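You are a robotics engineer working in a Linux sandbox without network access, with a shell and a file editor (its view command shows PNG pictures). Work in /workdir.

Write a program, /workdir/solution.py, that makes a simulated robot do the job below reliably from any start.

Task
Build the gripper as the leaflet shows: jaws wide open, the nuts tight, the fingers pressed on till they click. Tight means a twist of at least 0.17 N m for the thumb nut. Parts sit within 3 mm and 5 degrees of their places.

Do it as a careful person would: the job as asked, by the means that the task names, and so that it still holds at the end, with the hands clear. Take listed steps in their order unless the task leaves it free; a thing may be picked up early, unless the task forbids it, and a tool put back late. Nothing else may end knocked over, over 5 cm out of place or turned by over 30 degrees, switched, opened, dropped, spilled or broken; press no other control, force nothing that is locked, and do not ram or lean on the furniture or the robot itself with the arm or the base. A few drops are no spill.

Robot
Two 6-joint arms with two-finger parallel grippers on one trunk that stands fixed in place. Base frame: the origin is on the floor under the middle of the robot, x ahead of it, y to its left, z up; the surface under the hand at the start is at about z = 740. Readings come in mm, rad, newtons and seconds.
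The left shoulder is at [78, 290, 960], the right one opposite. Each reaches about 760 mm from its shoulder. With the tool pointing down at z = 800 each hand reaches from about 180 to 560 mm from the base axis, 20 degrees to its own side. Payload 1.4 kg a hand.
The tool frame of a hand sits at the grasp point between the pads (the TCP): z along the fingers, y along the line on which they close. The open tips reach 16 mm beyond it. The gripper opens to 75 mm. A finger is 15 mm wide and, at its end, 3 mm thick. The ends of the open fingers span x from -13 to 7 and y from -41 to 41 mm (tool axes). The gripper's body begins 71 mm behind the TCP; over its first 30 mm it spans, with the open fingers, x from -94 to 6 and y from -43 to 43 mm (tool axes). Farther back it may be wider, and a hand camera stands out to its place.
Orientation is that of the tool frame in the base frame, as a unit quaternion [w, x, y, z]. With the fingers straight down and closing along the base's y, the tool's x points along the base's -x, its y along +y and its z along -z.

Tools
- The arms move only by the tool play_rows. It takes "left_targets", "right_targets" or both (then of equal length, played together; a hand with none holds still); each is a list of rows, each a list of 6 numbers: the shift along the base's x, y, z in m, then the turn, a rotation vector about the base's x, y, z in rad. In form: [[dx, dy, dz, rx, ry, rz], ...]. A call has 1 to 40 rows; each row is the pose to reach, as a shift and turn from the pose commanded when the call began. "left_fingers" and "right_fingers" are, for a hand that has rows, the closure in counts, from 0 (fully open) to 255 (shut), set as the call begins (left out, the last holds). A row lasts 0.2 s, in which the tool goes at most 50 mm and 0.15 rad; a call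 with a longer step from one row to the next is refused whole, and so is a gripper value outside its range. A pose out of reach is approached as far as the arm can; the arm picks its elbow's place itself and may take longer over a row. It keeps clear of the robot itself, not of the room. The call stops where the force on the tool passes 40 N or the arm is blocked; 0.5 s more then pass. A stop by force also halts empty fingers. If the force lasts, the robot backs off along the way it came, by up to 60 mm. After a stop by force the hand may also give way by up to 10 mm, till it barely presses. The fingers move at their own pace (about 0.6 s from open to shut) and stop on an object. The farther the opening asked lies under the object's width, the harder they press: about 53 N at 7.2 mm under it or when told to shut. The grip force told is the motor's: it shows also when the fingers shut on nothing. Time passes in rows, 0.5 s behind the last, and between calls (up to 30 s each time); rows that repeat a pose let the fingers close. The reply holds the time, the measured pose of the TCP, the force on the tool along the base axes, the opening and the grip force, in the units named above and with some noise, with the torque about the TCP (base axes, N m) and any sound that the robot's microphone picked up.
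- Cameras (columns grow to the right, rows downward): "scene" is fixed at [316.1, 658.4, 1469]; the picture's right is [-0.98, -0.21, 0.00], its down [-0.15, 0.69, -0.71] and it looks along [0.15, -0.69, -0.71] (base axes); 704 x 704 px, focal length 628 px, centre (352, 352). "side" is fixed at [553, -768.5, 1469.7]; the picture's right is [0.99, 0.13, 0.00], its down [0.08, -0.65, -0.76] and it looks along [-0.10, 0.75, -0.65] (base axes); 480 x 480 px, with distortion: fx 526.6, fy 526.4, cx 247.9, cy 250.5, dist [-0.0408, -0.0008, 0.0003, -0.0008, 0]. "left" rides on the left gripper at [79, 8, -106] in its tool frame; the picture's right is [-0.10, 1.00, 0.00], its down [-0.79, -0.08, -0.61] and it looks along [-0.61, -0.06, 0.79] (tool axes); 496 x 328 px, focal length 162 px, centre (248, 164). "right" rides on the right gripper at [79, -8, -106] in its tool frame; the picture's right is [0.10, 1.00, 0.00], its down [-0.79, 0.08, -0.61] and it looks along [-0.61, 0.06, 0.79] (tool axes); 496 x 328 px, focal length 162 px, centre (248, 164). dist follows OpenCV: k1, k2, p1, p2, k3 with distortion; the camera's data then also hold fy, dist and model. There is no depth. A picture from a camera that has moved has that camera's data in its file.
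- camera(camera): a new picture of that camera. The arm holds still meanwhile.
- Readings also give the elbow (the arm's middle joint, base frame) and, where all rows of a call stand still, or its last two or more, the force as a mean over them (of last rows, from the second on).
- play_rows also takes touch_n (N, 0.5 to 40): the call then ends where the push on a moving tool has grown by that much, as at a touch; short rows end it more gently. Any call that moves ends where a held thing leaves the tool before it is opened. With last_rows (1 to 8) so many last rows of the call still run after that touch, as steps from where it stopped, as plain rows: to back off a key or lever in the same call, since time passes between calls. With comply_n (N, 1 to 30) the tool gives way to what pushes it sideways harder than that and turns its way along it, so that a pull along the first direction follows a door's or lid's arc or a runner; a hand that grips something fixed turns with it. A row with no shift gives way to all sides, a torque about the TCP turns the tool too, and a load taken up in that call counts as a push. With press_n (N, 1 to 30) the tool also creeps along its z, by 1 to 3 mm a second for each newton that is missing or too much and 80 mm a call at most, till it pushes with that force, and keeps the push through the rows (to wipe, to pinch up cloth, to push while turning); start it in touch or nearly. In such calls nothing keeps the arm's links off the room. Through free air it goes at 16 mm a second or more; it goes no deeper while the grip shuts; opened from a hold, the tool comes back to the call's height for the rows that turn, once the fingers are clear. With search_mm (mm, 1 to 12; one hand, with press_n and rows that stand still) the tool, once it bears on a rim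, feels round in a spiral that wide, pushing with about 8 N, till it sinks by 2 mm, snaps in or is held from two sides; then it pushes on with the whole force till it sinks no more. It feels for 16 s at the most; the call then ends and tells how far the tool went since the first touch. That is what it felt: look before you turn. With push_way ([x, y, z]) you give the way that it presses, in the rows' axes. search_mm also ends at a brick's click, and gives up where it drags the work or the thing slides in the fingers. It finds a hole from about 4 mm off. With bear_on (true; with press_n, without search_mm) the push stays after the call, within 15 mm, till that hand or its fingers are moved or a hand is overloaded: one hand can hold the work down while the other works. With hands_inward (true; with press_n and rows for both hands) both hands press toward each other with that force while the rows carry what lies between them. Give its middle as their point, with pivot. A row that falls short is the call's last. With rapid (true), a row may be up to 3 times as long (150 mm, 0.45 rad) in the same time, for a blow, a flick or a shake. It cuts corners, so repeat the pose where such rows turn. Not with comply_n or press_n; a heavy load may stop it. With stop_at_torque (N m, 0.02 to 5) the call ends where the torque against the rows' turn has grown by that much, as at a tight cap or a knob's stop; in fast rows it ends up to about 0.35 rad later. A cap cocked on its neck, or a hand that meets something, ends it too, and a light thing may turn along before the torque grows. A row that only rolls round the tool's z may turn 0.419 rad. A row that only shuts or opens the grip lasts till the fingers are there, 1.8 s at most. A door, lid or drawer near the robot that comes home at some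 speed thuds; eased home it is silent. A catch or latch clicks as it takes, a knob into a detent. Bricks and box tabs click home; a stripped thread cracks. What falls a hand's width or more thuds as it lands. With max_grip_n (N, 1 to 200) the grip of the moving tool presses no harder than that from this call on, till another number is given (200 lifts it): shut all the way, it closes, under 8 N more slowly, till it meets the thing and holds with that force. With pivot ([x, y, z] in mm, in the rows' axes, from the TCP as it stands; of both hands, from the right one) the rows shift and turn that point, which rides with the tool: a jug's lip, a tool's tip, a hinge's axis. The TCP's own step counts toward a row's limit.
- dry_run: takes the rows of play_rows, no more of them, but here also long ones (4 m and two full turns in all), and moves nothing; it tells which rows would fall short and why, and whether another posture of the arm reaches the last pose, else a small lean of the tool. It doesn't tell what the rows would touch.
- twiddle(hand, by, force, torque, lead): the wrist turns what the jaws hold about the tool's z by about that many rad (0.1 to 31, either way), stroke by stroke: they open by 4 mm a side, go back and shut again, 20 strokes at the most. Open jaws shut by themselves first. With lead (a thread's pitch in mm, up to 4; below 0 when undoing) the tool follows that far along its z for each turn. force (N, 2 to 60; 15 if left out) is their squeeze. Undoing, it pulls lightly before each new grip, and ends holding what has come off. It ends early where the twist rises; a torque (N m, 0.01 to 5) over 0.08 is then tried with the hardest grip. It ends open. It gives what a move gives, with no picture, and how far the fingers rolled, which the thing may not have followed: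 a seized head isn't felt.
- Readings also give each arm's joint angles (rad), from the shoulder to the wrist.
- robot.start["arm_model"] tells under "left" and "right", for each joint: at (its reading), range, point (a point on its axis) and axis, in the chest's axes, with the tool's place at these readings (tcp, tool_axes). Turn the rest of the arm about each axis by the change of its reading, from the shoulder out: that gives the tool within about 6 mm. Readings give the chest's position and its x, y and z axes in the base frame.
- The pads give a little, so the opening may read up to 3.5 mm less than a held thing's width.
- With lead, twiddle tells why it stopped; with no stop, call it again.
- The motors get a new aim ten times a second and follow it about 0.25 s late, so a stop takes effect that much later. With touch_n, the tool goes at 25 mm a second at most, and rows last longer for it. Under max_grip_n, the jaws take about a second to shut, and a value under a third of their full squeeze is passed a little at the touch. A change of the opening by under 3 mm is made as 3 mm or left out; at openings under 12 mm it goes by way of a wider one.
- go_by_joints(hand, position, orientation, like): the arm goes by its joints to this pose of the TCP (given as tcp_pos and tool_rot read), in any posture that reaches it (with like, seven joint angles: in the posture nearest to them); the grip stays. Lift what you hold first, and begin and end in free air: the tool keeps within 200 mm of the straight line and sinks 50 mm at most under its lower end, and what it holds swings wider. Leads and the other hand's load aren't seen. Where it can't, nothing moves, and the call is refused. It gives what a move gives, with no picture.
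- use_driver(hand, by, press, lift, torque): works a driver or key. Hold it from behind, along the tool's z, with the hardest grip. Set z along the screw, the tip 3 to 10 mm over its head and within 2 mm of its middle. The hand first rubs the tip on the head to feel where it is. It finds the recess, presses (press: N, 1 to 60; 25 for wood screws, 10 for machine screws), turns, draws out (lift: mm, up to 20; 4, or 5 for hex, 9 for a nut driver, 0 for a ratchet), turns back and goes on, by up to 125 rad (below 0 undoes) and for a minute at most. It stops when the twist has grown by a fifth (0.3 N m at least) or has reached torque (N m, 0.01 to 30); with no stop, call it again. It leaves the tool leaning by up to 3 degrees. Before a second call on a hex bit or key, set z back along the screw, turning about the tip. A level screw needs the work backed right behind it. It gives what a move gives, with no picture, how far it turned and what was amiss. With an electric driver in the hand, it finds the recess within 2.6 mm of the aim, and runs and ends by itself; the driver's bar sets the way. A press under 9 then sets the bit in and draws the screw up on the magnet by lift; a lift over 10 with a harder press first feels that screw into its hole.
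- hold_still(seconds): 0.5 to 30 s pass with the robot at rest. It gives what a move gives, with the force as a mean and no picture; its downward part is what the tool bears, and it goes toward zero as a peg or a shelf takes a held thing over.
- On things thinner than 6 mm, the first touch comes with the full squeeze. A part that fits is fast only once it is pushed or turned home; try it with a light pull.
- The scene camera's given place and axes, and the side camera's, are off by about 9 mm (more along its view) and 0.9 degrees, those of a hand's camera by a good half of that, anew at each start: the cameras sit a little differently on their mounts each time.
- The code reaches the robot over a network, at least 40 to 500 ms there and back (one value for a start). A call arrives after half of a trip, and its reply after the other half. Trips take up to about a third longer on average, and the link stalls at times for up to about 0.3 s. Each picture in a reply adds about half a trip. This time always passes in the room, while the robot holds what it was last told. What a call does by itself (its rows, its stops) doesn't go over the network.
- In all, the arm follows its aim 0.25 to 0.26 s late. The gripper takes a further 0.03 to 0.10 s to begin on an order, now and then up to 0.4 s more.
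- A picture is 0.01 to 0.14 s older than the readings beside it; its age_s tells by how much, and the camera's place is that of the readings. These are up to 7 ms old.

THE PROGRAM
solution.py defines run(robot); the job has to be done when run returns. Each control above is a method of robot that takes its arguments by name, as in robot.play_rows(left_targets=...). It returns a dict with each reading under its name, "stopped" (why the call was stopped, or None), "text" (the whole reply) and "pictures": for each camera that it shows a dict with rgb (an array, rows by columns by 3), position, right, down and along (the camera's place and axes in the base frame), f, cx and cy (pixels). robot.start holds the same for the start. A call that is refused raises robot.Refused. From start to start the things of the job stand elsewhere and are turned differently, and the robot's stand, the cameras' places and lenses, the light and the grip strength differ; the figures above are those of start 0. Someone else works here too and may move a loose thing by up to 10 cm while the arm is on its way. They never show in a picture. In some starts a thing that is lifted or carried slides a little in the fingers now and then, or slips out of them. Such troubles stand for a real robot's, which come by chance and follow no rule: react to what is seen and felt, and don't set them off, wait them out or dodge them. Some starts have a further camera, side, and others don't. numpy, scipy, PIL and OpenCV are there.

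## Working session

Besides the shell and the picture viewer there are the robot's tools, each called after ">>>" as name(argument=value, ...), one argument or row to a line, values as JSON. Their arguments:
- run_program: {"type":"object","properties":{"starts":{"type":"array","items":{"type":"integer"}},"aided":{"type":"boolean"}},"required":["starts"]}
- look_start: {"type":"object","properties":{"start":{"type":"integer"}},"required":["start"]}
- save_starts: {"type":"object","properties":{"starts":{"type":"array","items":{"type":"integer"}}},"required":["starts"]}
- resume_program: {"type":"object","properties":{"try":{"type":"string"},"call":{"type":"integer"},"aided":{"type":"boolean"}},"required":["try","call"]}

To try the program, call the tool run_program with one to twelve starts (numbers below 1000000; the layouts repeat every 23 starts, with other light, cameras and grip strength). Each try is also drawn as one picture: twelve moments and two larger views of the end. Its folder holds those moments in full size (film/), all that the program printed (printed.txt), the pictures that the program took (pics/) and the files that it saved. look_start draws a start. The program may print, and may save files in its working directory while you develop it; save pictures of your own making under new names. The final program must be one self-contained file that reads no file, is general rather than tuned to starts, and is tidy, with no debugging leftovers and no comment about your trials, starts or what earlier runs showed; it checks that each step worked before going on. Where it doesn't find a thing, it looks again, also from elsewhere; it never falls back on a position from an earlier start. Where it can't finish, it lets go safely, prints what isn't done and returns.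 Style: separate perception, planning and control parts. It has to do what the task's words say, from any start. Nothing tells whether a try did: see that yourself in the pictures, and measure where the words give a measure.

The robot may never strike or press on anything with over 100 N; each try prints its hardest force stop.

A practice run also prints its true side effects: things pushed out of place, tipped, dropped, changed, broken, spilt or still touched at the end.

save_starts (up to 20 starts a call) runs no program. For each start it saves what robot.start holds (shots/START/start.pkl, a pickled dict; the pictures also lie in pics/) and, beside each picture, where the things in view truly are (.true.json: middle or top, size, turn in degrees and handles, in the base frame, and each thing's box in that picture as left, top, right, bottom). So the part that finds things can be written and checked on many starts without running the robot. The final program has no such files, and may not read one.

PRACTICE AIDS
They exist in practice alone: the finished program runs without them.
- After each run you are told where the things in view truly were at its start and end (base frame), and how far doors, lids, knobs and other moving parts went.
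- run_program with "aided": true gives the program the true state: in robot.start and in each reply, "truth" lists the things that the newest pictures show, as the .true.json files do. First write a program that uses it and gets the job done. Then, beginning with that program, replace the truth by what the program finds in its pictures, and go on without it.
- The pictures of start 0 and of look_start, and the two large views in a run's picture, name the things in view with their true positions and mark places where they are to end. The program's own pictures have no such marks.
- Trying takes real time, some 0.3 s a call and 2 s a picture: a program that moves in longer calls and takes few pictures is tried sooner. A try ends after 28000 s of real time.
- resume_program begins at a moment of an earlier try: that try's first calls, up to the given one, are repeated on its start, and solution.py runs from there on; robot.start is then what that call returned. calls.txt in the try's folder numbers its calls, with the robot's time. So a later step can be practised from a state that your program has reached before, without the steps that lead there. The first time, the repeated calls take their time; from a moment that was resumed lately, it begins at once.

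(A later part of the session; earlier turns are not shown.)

View /workdir/v/scenes0.png

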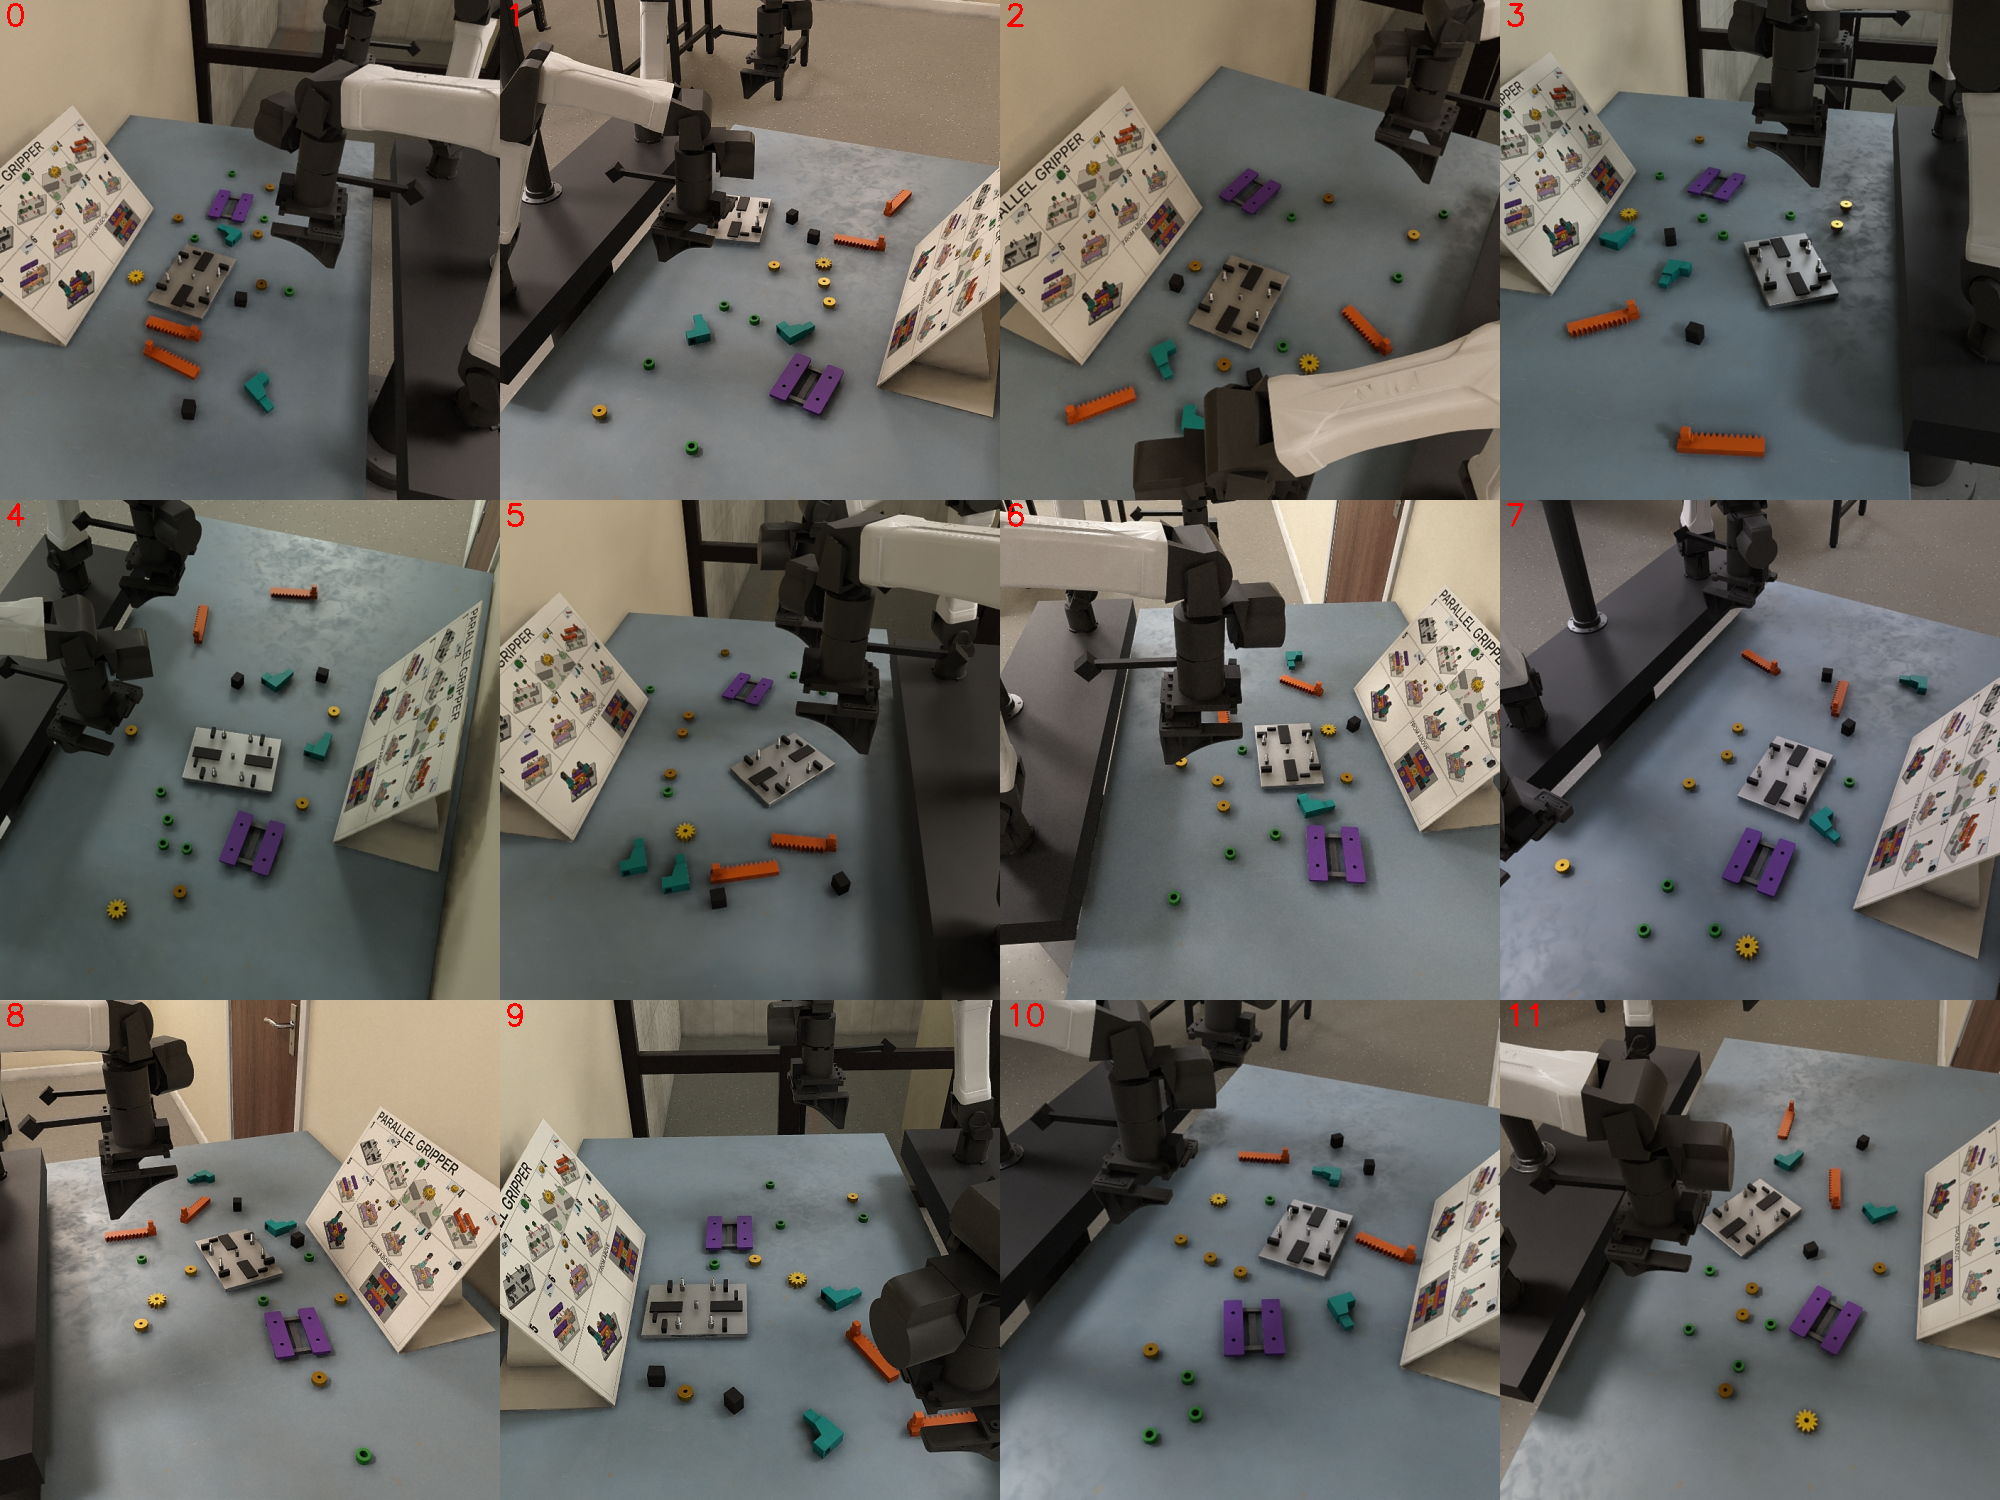

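View /workdir/v/scenes1.png

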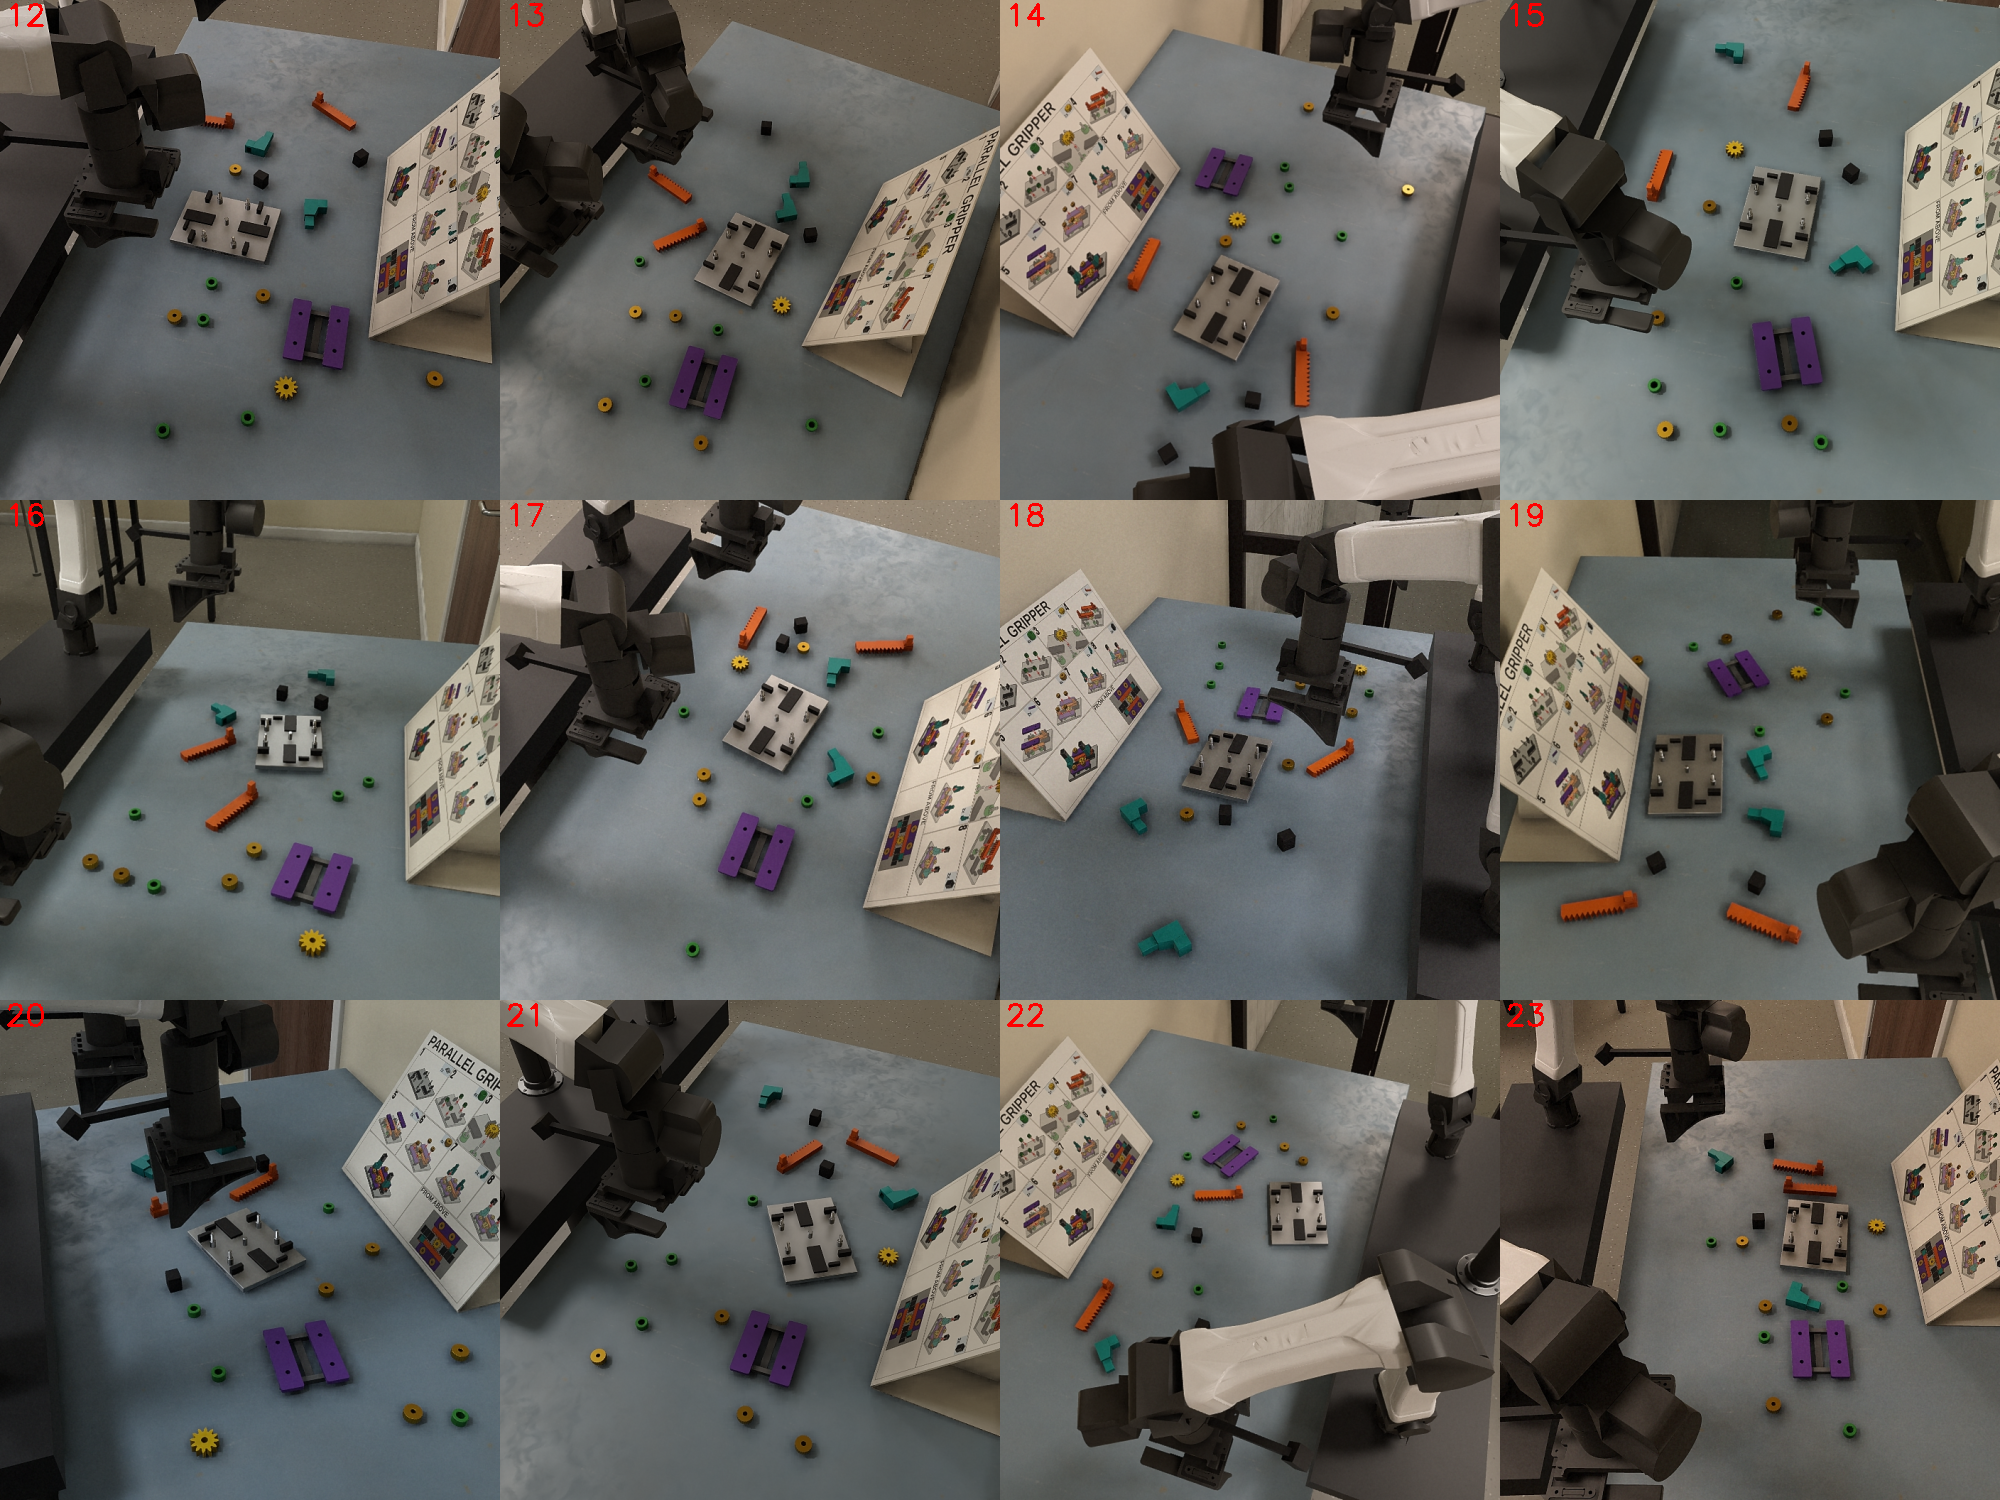

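```bash
cd /workdir; cat > truth.py <<'E'
import json, glob, numpy as np
def things(i, folder='shots'):
    out=[]
    for f in sorted(glob.glob(f'{folder}/{i}/pics/000_*.true.json')):
        for t in json.load(open(f))['things']:
            if not any(o['name']==t['name'] and o['centre']==t['centre'] for o in out): out.append(t)
    return sorted(out,key=lambda t:t['name'])
E
python3 -c "
from truth import *
import collections
allp=collections.defaultdict(list)
for i in range(23):
    T=things(i)
    print(i,len(T),' | '.join(f\"{t['name'].split()[-1]} {t['centre'][0]:.0f},{t['centre'][1]:.0f},{t['yaw']:.0f}\" for t in T if t['name'] not in('guide wheel','thumb nut','pinion')))
    for t in T: allp[t['name']].append(t['centre']+[t['yaw'],t['tilt']]+t['size'])
for k,v in allp.items():
    v=np.array(v);print(k,len(v),v.min(0),v.max(0))
"
```

```text
0 16 pad 493,344,-174 | pad 459,96,-89 | finger 374,286,80 | finger 537,-90,-82 | palm 571,61,-100 | strip 519,-195,-92 | strip 581,-197,-92 | rack 572,192,-7 | rack 553,259,165
1 16 pad 510,180,87 | pad 443,238,-17 | finger 378,-169,67 | finger 555,-106,-6 | palm 328,199,-80 | strip 582,-226,-98 | strip 643,-235,-98 | rack 657,385,74 | rack 608,199,-178
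2 16 pad 434,206,135 | pad 655,97,5 | finger 476,309,144 | finger 582,243,86 | palm 531,73,-88 | strip 614,-184,-100 | strip 675,-195,-100 | rack 637,361,-130 | rack 298,30,-29
3 16 pad 468,259,78 | pad 579,27,-158 | finger 539,130,27 | finger 681,36,-164 | palm 346,68,115 | strip 506,-174,-102 | strip 566,-187,-102 | rack 620,256,32 | rack 386,435,-172
4 16 pad 621,294,85 | pad 452,226,-16 | finger 530,264,4 | finger 656,117,25 | palm 503,34,7 | strip 564,-131,-92 | strip 626,-133,-92 | rack 496,528,-168 | rack 316,369,101
5 16 pad 266,179,36 | pad 454,235,-70 | finger 536,198,-130 | finger 615,178,-127 | palm 387,-75,-133 | strip 469,-320,-105 | strip 529,-336,-105 | rack 330,106,2 | rack 423,177,-162
6 16 pad 673,26,126 | pad 415,266,-7 | finger 553,-184,-47 | finger 578,280,-151 | palm 515,-50,-90 | strip 534,-291,-97 | strip 596,-299,-97 | rack 384,93,-86 | rack 578,179,144
7 16 pad 566,55,-15 | pad 462,196,-74 | finger 645,258,132 | finger 624,-192,-83 | palm 507,-119,-89 | strip 516,-318,-85 | strip 578,-313,-85 | rack 512,141,100 | rack 300,176,162
8 16 pad 590,194,-17 | pad 671,10,109 | finger 538,355,144 | finger 659,81,-44 | palm 530,-5,-83 | strip 533,-244,-98 | strip 594,-253,-98 | rack 331,152,175 | rack 490,215,47
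9 16 pad 557,213,-140 | pad 675,164,-94 | finger 362,-13,150 | finger 442,268,-110 | palm 620,15,179 | strip 530,-202,-91 | strip 592,-203,-91 | rack 334,125,117 | rack 255,258,-175
10 16 pad 496,439,-47 | pad 585,363,19 | finger 635,-41,-110 | finger 505,305,125 | palm 523,113,-93 | strip 474,-137,-67 | strip 531,-112,-67 | rack 663,133,167 | rack 361,325,-166
11 16 pad 521,-17,-51 | pad 586,320,152 | finger 644,123,-22 | finger 429,234,5 | palm 386,45,58 | strip 544,-151,-109 | strip 603,-171,-109 | rack 543,167,98 | rack 400,357,-91
12 16 pad 625,315,141 | pad 442,211,-113 | finger 560,149,-141 | finger 416,318,21 | palm 405,88,177 | strip 569,-94,-89 | strip 631,-94,-89 | rack 554,446,-35 | rack 294,358,-179
13 16 pad 407,377,110 | pad 615,156,-56 | finger 528,291,59 | finger 536,196,70 | palm 515,50,-90 | strip 539,-208,-79 | strip 599,-196,-79 | rack 293,136,-12 | rack 379,36,-126
14 16 pad 495,369,146 | pad 402,243,100 | finger 508,265,174 | finger 392,372,-160 | palm 506,95,-96 | strip 601,-193,-87 | strip 663,-190,-87 | rack 689,71,-87 | rack 341,168,108
15 16 pad 578,81,104 | pad 634,6,55 | finger 654,-185,165 | finger 346,280,125 | palm 518,-98,-92 | strip 544,-368,-71 | strip 602,-348,-71 | rack 511,206,-97 | rack 285,-58,89
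16 16 pad 559,359,58 | pad 472,382,172 | finger 546,478,125 | finger 356,279,86 | palm 515,211,98 | strip 569,-128,-100 | strip 630,-139,-100 | rack 453,-7,-119 | rack 367,159,-136
17 16 pad 436,367,127 | pad 421,308,177 | finger 610,83,80 | finger 548,281,-135 | palm 481,132,-97 | strip 519,-115,-87 | strip 581,-112,-87 | rack 344,329,92 | rack 608,385,-155
18 16 pad 473,150,14 | pad 361,175,134 | finger 478,402,-12 | finger 611,192,84 | palm 508,15,-91 | strip 465,-189,-86 | strip 527,-185,-86 | rack 322,-50,55 | rack 629,-77,125
19 16 pad 635,176,-54 | pad 475,206,153 | finger 465,92,-69 | finger 468,-31,53 | palm 603,-7,93 | strip 497,-278,-63 | strip 552,-249,-63 | rack 464,270,-22 | rack 711,250,12
20 16 pad 342,-101,-176 | pad 581,188,-171 | finger 362,246,-118 | finger 539,293,-43 | palm 474,-47,107 | strip 452,-299,-94 | strip 514,-304,-94 | rack 546,124,-154 | rack 395,112,13
21 16 pad 456,233,179 | pad 528,93,-98 | finger 676,85,-9 | finger 341,263,-142 | palm 556,-81,123 | strip 541,-315,-85 | strip 603,-310,-85 | rack 596,190,-15 | rack 463,115,64
22 16 pad 424,221,88 | pad 515,26,10 | finger 568,328,76 | finger 598,-4,-138 | palm 323,-111,-71 | strip 499,-211,-113 | strip 555,-235,-113 | rack 645,247,85 | rack 511,-99,21
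finger pad 46 [ 266. -101.  753. -176.    0.   20.   24.   27.] [675. 439. 753. 179.   0.  20.  24.  27.]
gripper finger 46 [ 341. -192.  750. -164.   90.   20.   42.   61.] [681. 478. 750. 174.  90.  20.  42.  61.]
gripper palm 23 [ 323. -119.  760. -133.    0.  176.  124.   40.] [620. 211. 760. 179.   0. 176. 124.  40.]
guide wheel 92 [ 251. -506.  746. -174.    0.   20.   20.   12.] [766. 190. 746. 176.   0.  20.  20.  12.]
keeper strip 46 [ 452. -368.  752. -113.    0.  108.   31.    6.] [675. -94. 752. -63.   0. 108.  31.   6.]
pinion 23 [ 312. -456.  746. -174.    0.   35.   35.   12.] [695. 232. 746. 161.   0.  35.  35.  12.]
thumb nut 46 [ 255. -506.  747. -172.    0.   24.   24.   14.] [785. 316. 747. 180.   0.  24.  24.  14.]
toothed rack 46 [ 255.  -99.  757. -179.    0.  112.   24.   35.] [711. 528. 757. 175.   0. 112.  24.  35.]
```

```bash
cd /workdir; python3 -c "
import pickle, cv2, numpy as np
s=pickle.load(open('shots/0/start.pkl','rb'))
p=s['pictures']['scene']
def ray(p,u,v): 
    d=p['along']+p['right']*(u-p['cx'])/p['f']+p['down']*(v-p['cy'])/p['f']; return d
for u,v in [(93,487),(212,288)]:
    d=ray(p,u,v); print(p['position']+d*(740-p['position'][2])/d[2])
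d=ray(p,103,150)
for z in (900,950,1000): print(p['position']+d*(z-p['position'][2])/d[2])
"

```

```text
[755.45158212 270.99100646 740.        ]
[ 750.72826737 -161.89558642  740.        ]
[1003.94915628 -326.2161965   900.        ]
[ 943.50546943 -239.69456237  950.        ]
[ 883.06178259 -153.17292823 1000.        ]
```

```bash
cd /workdir; cat > solution.py <<'E'
import numpy as np, pickle
from scipy.spatial.transform import Rotation as Rot
def quat(q): return Rot.from_quat([q[1],q[2],q[3],q[0]]).as_matrix()
DOWN=np.diag([-1.,1,-1])
def run(robot):
    s=robot.start
    P=np.array(s['left_tcp_pos']);R=quat(s['left_tool_rot'])
    def go(p,r):
        nonlocal P,R
        d=np.array(p,float)-P; w=Rot.from_matrix(r@R.T).as_rotvec()
        n=int(max(np.linalg.norm(d)/40,np.linalg.norm(w)/.12))+1
        rows=[list(d*(i+1)/n/1000)+list(w*(i+1)/n) for i in range(n)]
        rows+=[rows[-1]]*2
        o=robot.play_rows(left_targets=rows)
        P=np.array(p,float);R=r
        print(p,o['text'],list(o.keys()),list(o['pictures']))
        return o
    r=Rot.from_euler('y',-40,degrees=True).as_matrix()@DOWN
    print(robot.dry_run(left_targets=[[0.3,0,0,0,-.7,0]]))
    go([600,55,960],r)
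    print(robot.camera(camera='left')['text'])
    for z,x in((990,770),(890,720)):
        for y in (170,55,-60):
            go([x,y,z],r)
            robot.camera(camera='left')
E
```

```text
(no output)
```

>>> run_program(
  starts=[0],
  aided=true,
)

```text
start 0: the program ran to its end; ended at 13 s after 15 calls; force stops 0; side effects: none; picture: runs/003_start0/film.png
truly, at the start (base frame, mm): gripper palm middle [571.0, 61.0, 760.0], turned -100.0 degrees; pinion middle [695.0, 80.0, 746.0], turned -32.0 degrees; toothed rack middle [572.0, 192.0, 757.0], turned -7.0 degrees; finger pad middle [493.0, 344.0, 753.0], turned -174.0 degrees; keeper strip middle [519.0, -195.0, 752.0], turned -92.0 degrees; toothed rack middle [553.0, 259.0, 757.0], turned 165.0 degrees; finger pad middle [459.0, 96.0, 753.0], turned -89.0 degrees; keeper strip middle [581.0, -197.0, 752.0], turned -92.0 degrees; guide wheel middle [365.0, 49.0, 746.0], turned 28.0 degrees; guide wheel middle [583.0, -338.0, 746.0], turned 160.0 degrees; guide wheel middle [608.0, -66.0, 746.0], turned -124.0 degrees; guide wheel middle [459.0, -168.0, 746.0], turned -89.0 degrees; gripper finger middle [374.0, 286.0, 750.0], turned 80.0 degrees; gripper finger middle [537.0, -90.0, 750.0], turned -82.0 degrees; thumb nut middle [464.0, -107.0, 747.0], turned -32.0 degrees; thumb nut middle [666.0, -122.0, 747.0], turned 166.0 degrees
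truly, at the end (base frame, mm): gripper palm middle [571.0, 61.0, 760.0], turned -100.0 degrees; pinion middle [695.0, 80.0, 746.0], turned -32.0 degrees; toothed rack middle [572.0, 192.0, 757.0], turned -7.0 degrees; finger pad middle [493.0, 344.0, 753.0], turned -174.0 degrees; keeper strip middle [519.0, -195.0, 752.0], turned -92.0 degrees; toothed rack middle [553.0, 259.0, 757.0], turned 165.0 degrees; finger pad middle [459.0, 96.0, 753.0], turned -89.0 degrees; keeper strip middle [581.0, -197.0, 752.0], turned -92.0 degrees; guide wheel middle [365.0, 49.0, 746.0], turned 28.0 degrees; guide wheel middle [583.0, -338.0, 746.0], turned 160.0 degrees; guide wheel middle [608.0, -66.0, 746.0], turned -124.0 degrees; guide wheel middle [459.0, -168.0, 746.0], turned -89.0 degrees; gripper finger middle [374.0, 286.0, 750.0], turned 80.0 degrees; gripper finger middle [537.0, -90.0, 750.0], turned -82.0 degrees; thumb nut middle [464.0, -107.0, 747.0], turned -32.0 degrees; thumb nut middle [666.0, -122.0, 747.0], turned 166.0 degrees
 0.38, 0.4]
left_ft_torque: [0.01, -0.03, -0.02]
left_grip_width: 75.0
left_finger_force: 0.0
left_joint angles: [0.288, 0.569, 0.0, 1.655, 0.22, 1.737, 0.206]
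left_elbow: [214.7, 253.8, 1182.0]
right_tcp_pos: [261.6, -466.4, 953.2]
right_tool_rot: [-0.004, 0.007, 1.0, -0.003]
right_ft_force: [-0.6, -0.1, 0.1]
right_mean force: [0.49, 0.08, 0.24]
right_ft_torque: [-0.03, -0.01, 0.0]
right_grip_width: 75.0
right_finger_force: 0.0
right_joint angles: [-0.593, 0.103, 0.0, 1.824, 1.216, 1.58, -0.578]
right_elbow: [99.0, -326.1, 1222.9]
left joints allow a turn about the tool's z of: [2.269, -1.745]
chest position: [0.1, 0.1, 959.9]
chest axes: [[1.0, 0.0, 0.0], [0.0, 1.0, 0.0], [0.0, 0.0, 1.0]] ['stopped', 'text', 'time_s', 'left_tcp_pos', 'left_tool_rot', 'left_ft_force', 'left_mean force', 'left_ft_torque', 'left_grip_width', 'left_finger_force', 'left_joint angles', 'left_elbow', 'right_tcp_pos', 'right_tool_rot', 'right_ft_force', 'right_mean force', 'right_ft_torque', 'right_grip_width', 'right_finger_force', 'right_joint angles', 'right_elbow', "left joints allow a turn about the tool's z of", 'chest position', 'chest axes', 'truth', 'pictures'] []
[720, -60, 890] time_s: 12.9
left_tcp_pos: [556.5, 55.3, 869.9]
left_tool_rot: [0.347, 0.01, 0.938, -0.01]
left_ft_force: [-2.7, 1.3, 0.2]
left_mean force: [-3.08, 1.59, -0.33]
left_ft_torque: [0.0, 0.0, -0.07]
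left_grip_width: 75.0
left_finger_force: 0.1
left_joint angles: [0.518, 0.744, 0.0, 1.349, 0.398, 1.876, 0.394]
left_elbow: [233.0, 200.9, 1154.0]
right_tcp_pos: [261.6, -466.5, 953.3]
right_tool_rot: [-0.004, 0.007, 1.0, -0.003]
right_ft_force: [-0.1, 0.0, -0.5]
right_mean force: [0.44, 0.15, 0.22]
right_ft_torque: [-0.01, 0.0, 0.01]
right_grip_width: 75.0
right_finger_force: 0.0
right_joint angles: [-0.593, 0.103, 0.0, 1.824, 1.216, 1.58, -0.578]
right_elbow: [99.0, -326.1, 1222.9]
left joints allow a turn about the tool's z of: [2.443, -1.571]
chest position: [0.1, 0.1, 959.9]
chest axes: [[1.0, 0.0, 0.0], [0.0, 1.0, 0.0], [0.0, 0.0, 1.0]] ['stopped', 'text', 'time_s', 'left_tcp_pos', 'left_tool_rot', 'left_ft_force', 'left_mean force', 'left_ft_torque', 'left_grip_width', 'left_finger_force', 'left_joint angles', 'left_elbow', 'right_tcp_pos', 'right_tool_rot', 'right_ft_force', 'right_mean force', 'right_ft_torque', 'right_grip_width', 'right_finger_force', 'right_joint angles', 'right_elbow', "left joints allow a turn about the tool's z of", 'chest position', 'chest axes', 'truth', 'pictures'] []
```

```bash
cd /workdir; ls -R runs/003_start0; cat runs/003_start0/calls.txt | cut -c1-300; cut -c1-400 runs/003_start0/printed.txt | grep -v '^right' | head -120
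```

```text
runs/003_start0:
calls.txt
film
film.png
pics
printed.txt
solution.py

runs/003_start0/film:
00_0s.png
01_0s.png
02_5s.png
03_5s.png
04_5s.png
05_5s.png
06_11s.png
07_11s.png
08_11s.png
09_11s.png
10_13s.png
11_13s.png

runs/003_start0/pics:
000_left.json
000_left.png
000_right.json
000_right.png
000_scene.json
000_scene.png
000_side.json
000_side.png
003_left.json
003_left.png
005_left.json
005_left.png
008_left.json
008_left.png
010_left.json
010_left.png
012_left.json
012_left.png
015_left.json
015_left.png
017_left.json
017_left.png
1 0.1 s dry_run
2 2.8 s play_rows
3 3.0 s camera
4 4.0 s play_rows
5 4.2 s camera
6 5.1 s play_rows
7 5.3 s camera
8 6.3 s play_rows
9 6.5 s camera
10 9.0 s play_rows
11 9.2 s camera
12 11.0 s play_rows
13 11.2 s camera
14 12.9 s play_rows
15 13.1 s camera
{'stopped': None, 'text': 'every row is in reach', 'every row is in reach': '', 'truth': [{'name': 'gripper palm', 'centre': [571.0, 61.0, 760.0], 'size': [176.0, 124.0, 40.0], 'yaw': -100.0, 'tilt': 0, 'foot_top_z': [740.0, 780.0]}, {'name': 'pinion', 'centre': [695.0, 80.0, 746.0], 'size': [35.0, 35.0, 12.0], 'yaw': -32.0, 'tilt': 0, 'foot_top_z': [740.0, 752.0]}, {'name': 'toothed rack', 'centr
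[600, 55, 960] time_s: 2.8
left_tcp_pos: [594.9, 52.7, 968.3]
left_tool_rot: [0.341, -0.001, 0.94, -0.01]
left_ft_force: [-1.5, 0.6, -0.1]
left_mean force: [-2.39, 0.77, -0.2]
left_ft_torque: [-0.01, 0.06, 0.0]
left_grip_width: 75.0
left_finger_force: 0.1
left_joint angles: [0.485, 0.958, 0.0, 0.565, 0.974, 1.859, 0.391]
left_elbow: [269.0, 189.9, 1112.1]
left joints allow a turn about the tool's z of: [2.443, -1.571]
chest position: [0.1, 0.1, 959.9]
chest axes: [[1.0, 0.0, 0.0], [0.0, 1.0, 0.0], [0.0, 0.0, 1.0]] ['stopped', 'text', 'time_s', 'left_tcp_pos', 'left_tool_rot', 'left_ft_force', 'left_mean force', 'left_ft_torque', 'left_grip_width', 'left_finger_force', 'left_joint angles', 'left_elbow', 'right_tcp_pos', 'right_tool_rot', 'right_ft_force', 'right_mean force', 'right_ft_torque', 'right_grip_width', 'right_finger_force', 'right_joi
taken
[770, 170, 990] time_s: 4.0
left_tcp_pos: [615.9, 62.6, 974.4]
left_tool_rot: [0.36, -0.008, 0.933, -0.011]
left_ft_force: [-0.6, 1.2, -0.6]
left_ft_torque: [-0.06, -0.01, 0.0]
left_grip_width: 75.0
left_finger_force: 0.0
left_joint angles: [0.456, 1.072, 0.0, 0.34, 1.042, 1.857, 0.37]
left_elbow: [286.0, 189.1, 1086.0]
left hand out of reach, approached as far as the arm can: row 1 (row 1: the arm can't take that pose from this posture; short by 20.0 mm and 0.0 rad)
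left joints allow a turn about the tool's z of: [0.0, -1.745]
chest position: [0.1, 0.1, 959.9]
chest axes: [[1.0, 0.0, 0.0], [0.0, 1.0, 0.0], [0.0, 0.0, 1.0]] ['stopped', 'text', 'time_s', 'left_tcp_pos', 'left_tool_rot', 'left_ft_force', 'left_ft_torque', 'left_grip_width', 'left_finger_force', 'left_joint angles', 'left_elbow', 'left hand out of reach, approached as far as the arm can', 'right_tcp_pos', 'right_tool_rot', 'right_ft_force', 'right_ft_torque', 'right_grip_width', 'right_fing
[770, 55, 990] time_s: 5.1
left_tcp_pos: [612.2, 62.5, 967.8]
left_tool_rot: [0.349, -0.003, 0.937, -0.006]
left_ft_force: [-1.4, 0.1, -0.3]
left_ft_torque: [-0.06, 0.01, 0.01]
left_grip_width: 75.0
left_finger_force: 0.0
left_joint angles: [0.459, 1.082, 0.0, 0.337, 1.061, 1.859, 0.368]
left_elbow: [287.1, 187.9, 1084.0]
left hand out of reach, approached as far as the arm can: row 1 (row 1: the arm can't take that pose from this posture; short by 37.0 mm and 0.0 rad)
left joints allow a turn about the tool's z of: [0.0, -1.571]
chest position: [0.1, 0.1, 959.9]
chest axes: [[1.0, 0.0, 0.0], [0.0, 1.0, 0.0], [0.0, 0.0, 1.0]] ['stopped', 'text', 'time_s', 'left_tcp_pos', 'left_tool_rot', 'left_ft_force', 'left_ft_torque', 'left_grip_width', 'left_finger_force', 'left_joint angles', 'left_elbow', 'left hand out of reach, approached as far as the arm can', 'right_tcp_pos', 'right_tool_rot', 'right_ft_force', 'right_ft_torque', 'right_grip_width', 'right_fing
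[770, -60, 990] time_s: 6.3
left_tcp_pos: [612.3, 60.6, 970.2]
left_tool_rot: [0.352, -0.003, 0.936, -0.007]
left_ft_force: [-1.5, 1.2, 0.4]
left_ft_torque: [-0.02, -0.01, 0.0]
left_grip_width: 75.0
left_finger_force: 0.0
left_joint angles: [0.463, 1.089, 0.0, 0.314, 1.068, 1.859, 0.368]
left_elbow: [287.0, 186.9, 1082.0]
left hand out of reach, approached as far as the arm can: row 1 (row 1: the arm can't take that pose from this posture; short by 35.0 mm and 0.0 rad)
left joints allow a turn about the tool's z of: [0.0, -1.571]
chest position: [0.1, 0.1, 959.9]
chest axes: [[1.0, 0.0, 0.0], [0.0, 1.0, 0.0], [0.0, 0.0, 1.0]] ['stopped', 'text', 'time_s', 'left_tcp_pos', 'left_tool_rot', 'left_ft_force', 'left_ft_torque', 'left_grip_width', 'left_finger_force', 'left_joint angles', 'left_elbow', 'left hand out of reach, approached as far as the arm can', 'right_tcp_pos', 'right_tool_rot', 'right_ft_force', 'right_ft_torque', 'right_grip_width', 'right_fing
[720, 170, 890] time_s: 9.0
left_tcp_pos: [557.7, 291.7, 853.6]
left_tool_rot: [0.328, -0.008, 0.945, 0.003]
left_ft_force: [2.9, 0.2, 0.4]
left_mean force: [2.91, -0.47, -0.49]
left_ft_torque: [0.0, 0.0, 0.03]
left_grip_width: 75.0
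left_finger_force: 0.0
left_joint angles: [0.023, 0.555, 0.0, 1.73, 0.19, 1.597, 0.03]
left_elbow: [219.0, 296.0, 1184.1]
left joints allow a turn about the tool's z of: [2.094, -2.094]
chest position: [0.1, 0.1, 959.9]
chest axes: [[1.0, 0.0, 0.0], [0.0, 1.0, 0.0], [0.0, 0.0, 1.0]] ['stopped', 'text', 'time_s', 'left_tcp_pos', 'left_tool_rot', 'left_ft_force', 'left_mean force', 'left_ft_torque', 'left_grip_width', 'left_finger_force', 'left_joint angles', 'left_elbow', 'right_tcp_pos', 'right_tool_rot', 'right_ft_force', 'right_mean force', 'right_ft_torque', 'right_grip_width', 'right_finger_force', 'right_joi
[720, 55, 890] time_s: 11.0
left_tcp_pos: [558.2, 171.7, 870.4]
left_tool_rot: [0.349, 0.01, 0.937, -0.008]
left_ft_force: [-3.3, -0.5, -0.5]
left_mean force: [-2.94, 0.38, 0.4]
left_ft_torque: [0.01, -0.03, -0.02]
left_grip_width: 75.0
left_finger_force: 0.0
left_joint angles: [0.288, 0.569, 0.0, 1.655, 0.22, 1.737, 0.206]
left_elbow: [214.7, 253.8, 1182.0]
left joints allow a turn about the tool's z of: [2.269, -1.745]
chest position: [0.1, 0.1, 959.9]
chest axes: [[1.0, 0.0, 0.0], [0.0, 1.0, 0.0], [0.0, 0.0, 1.0]] ['stopped', 'text', 'time_s', 'left_tcp_pos', 'left_tool_rot', 'left_ft_force', 'left_mean force', 'left_ft_torque', 'left_grip_width', 'left_finger_force', 'left_joint angles', 'left_elbow', 'right_tcp_pos', 'right_tool_rot', 'right_ft_force', 'right_mean force', 'right_ft_torque', 'right_grip_width', 'right_finger_force', 'right_joi
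[720, -60, 890] time_s: 12.9
left_tcp_pos: [556.5, 55.3, 869.9]
left_tool_rot: [0.347, 0.01, 0.938, -0.01]
left_ft_force: [-2.7, 1.3, 0.2]
left_mean force: [-3.08, 1.59, -0.33]
left_ft_torque: [0.0, 0.0, -0.07]
left_grip_width: 75.0
left_finger_force: 0.1
left_joint angles: [0.518, 0.744, 0.0, 1.349, 0.398, 1.876, 0.394]
left_elbow: [233.0, 200.9, 1154.0]
left joints allow a turn about the tool's z of: [2.443, -1.571]
chest position: [0.1, 0.1, 959.9]
chest axes: [[1.0, 0.0, 0.0], [0.0, 1.0, 0.0], [0.0, 0.0, 1.0]] ['stopped', 'text', 'time_s', 'left_tcp_pos', 'left_tool_rot', 'left_ft_force', 'left_mean force', 'left_ft_torque', 'left_grip_width', 'left_finger_force', 'left_joint angles', 'left_elbow', 'right_tcp_pos', 'right_tool_rot', 'right_ft_force', 'right_mean force', 'right_ft_torque', 'right_grip_width', 'right_finger_force', 'right_joi
```

View /workdir/runs/003_start0/film.png

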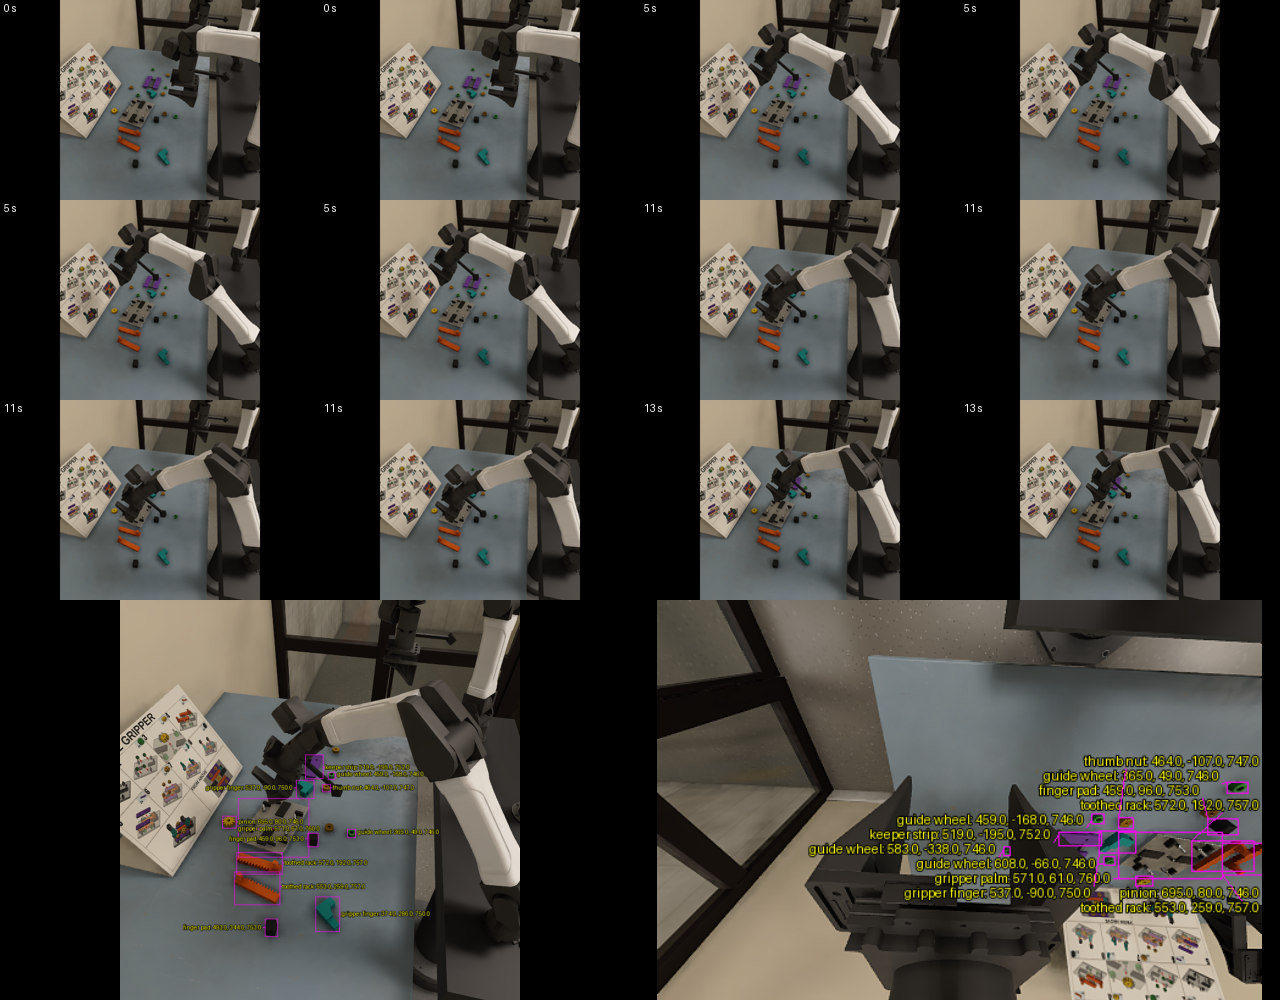

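```bash
cd /workdir; python3 -c "
import pickle, cv2, numpy as np
ims=[cv2.imread(f'runs/003_start0/pics/{n}_left.png') for n in ('005','012','015','017')]
g=np.vstack([np.hstack(ims[:2]),np.hstack(ims[2:])])
cv2.imwrite('v/a.png',cv2.resize(g,None,fx=2,fy=2,interpolation=cv2.INTER_CUBIC))
ims=[]
for i in (8,20,18,2):
    s=pickle.load(open(f'shots/{i}/start.pkl','rb'))
    im=s['pictures']['scene']['rgb'][:,:,::-1]
    im=im[100:520,400:704] if i in (8,) else im[30:450,400:704] if i==20 else im[90:510,0:304]
    ims.append(cv2.resize(im,None,fx=3,fy=3,interpolation=cv2.INTER_CUBIC))
cv2.imwrite('v/b.png',np.hstack(ims[:2]))
"

```

```text
(no output)
```

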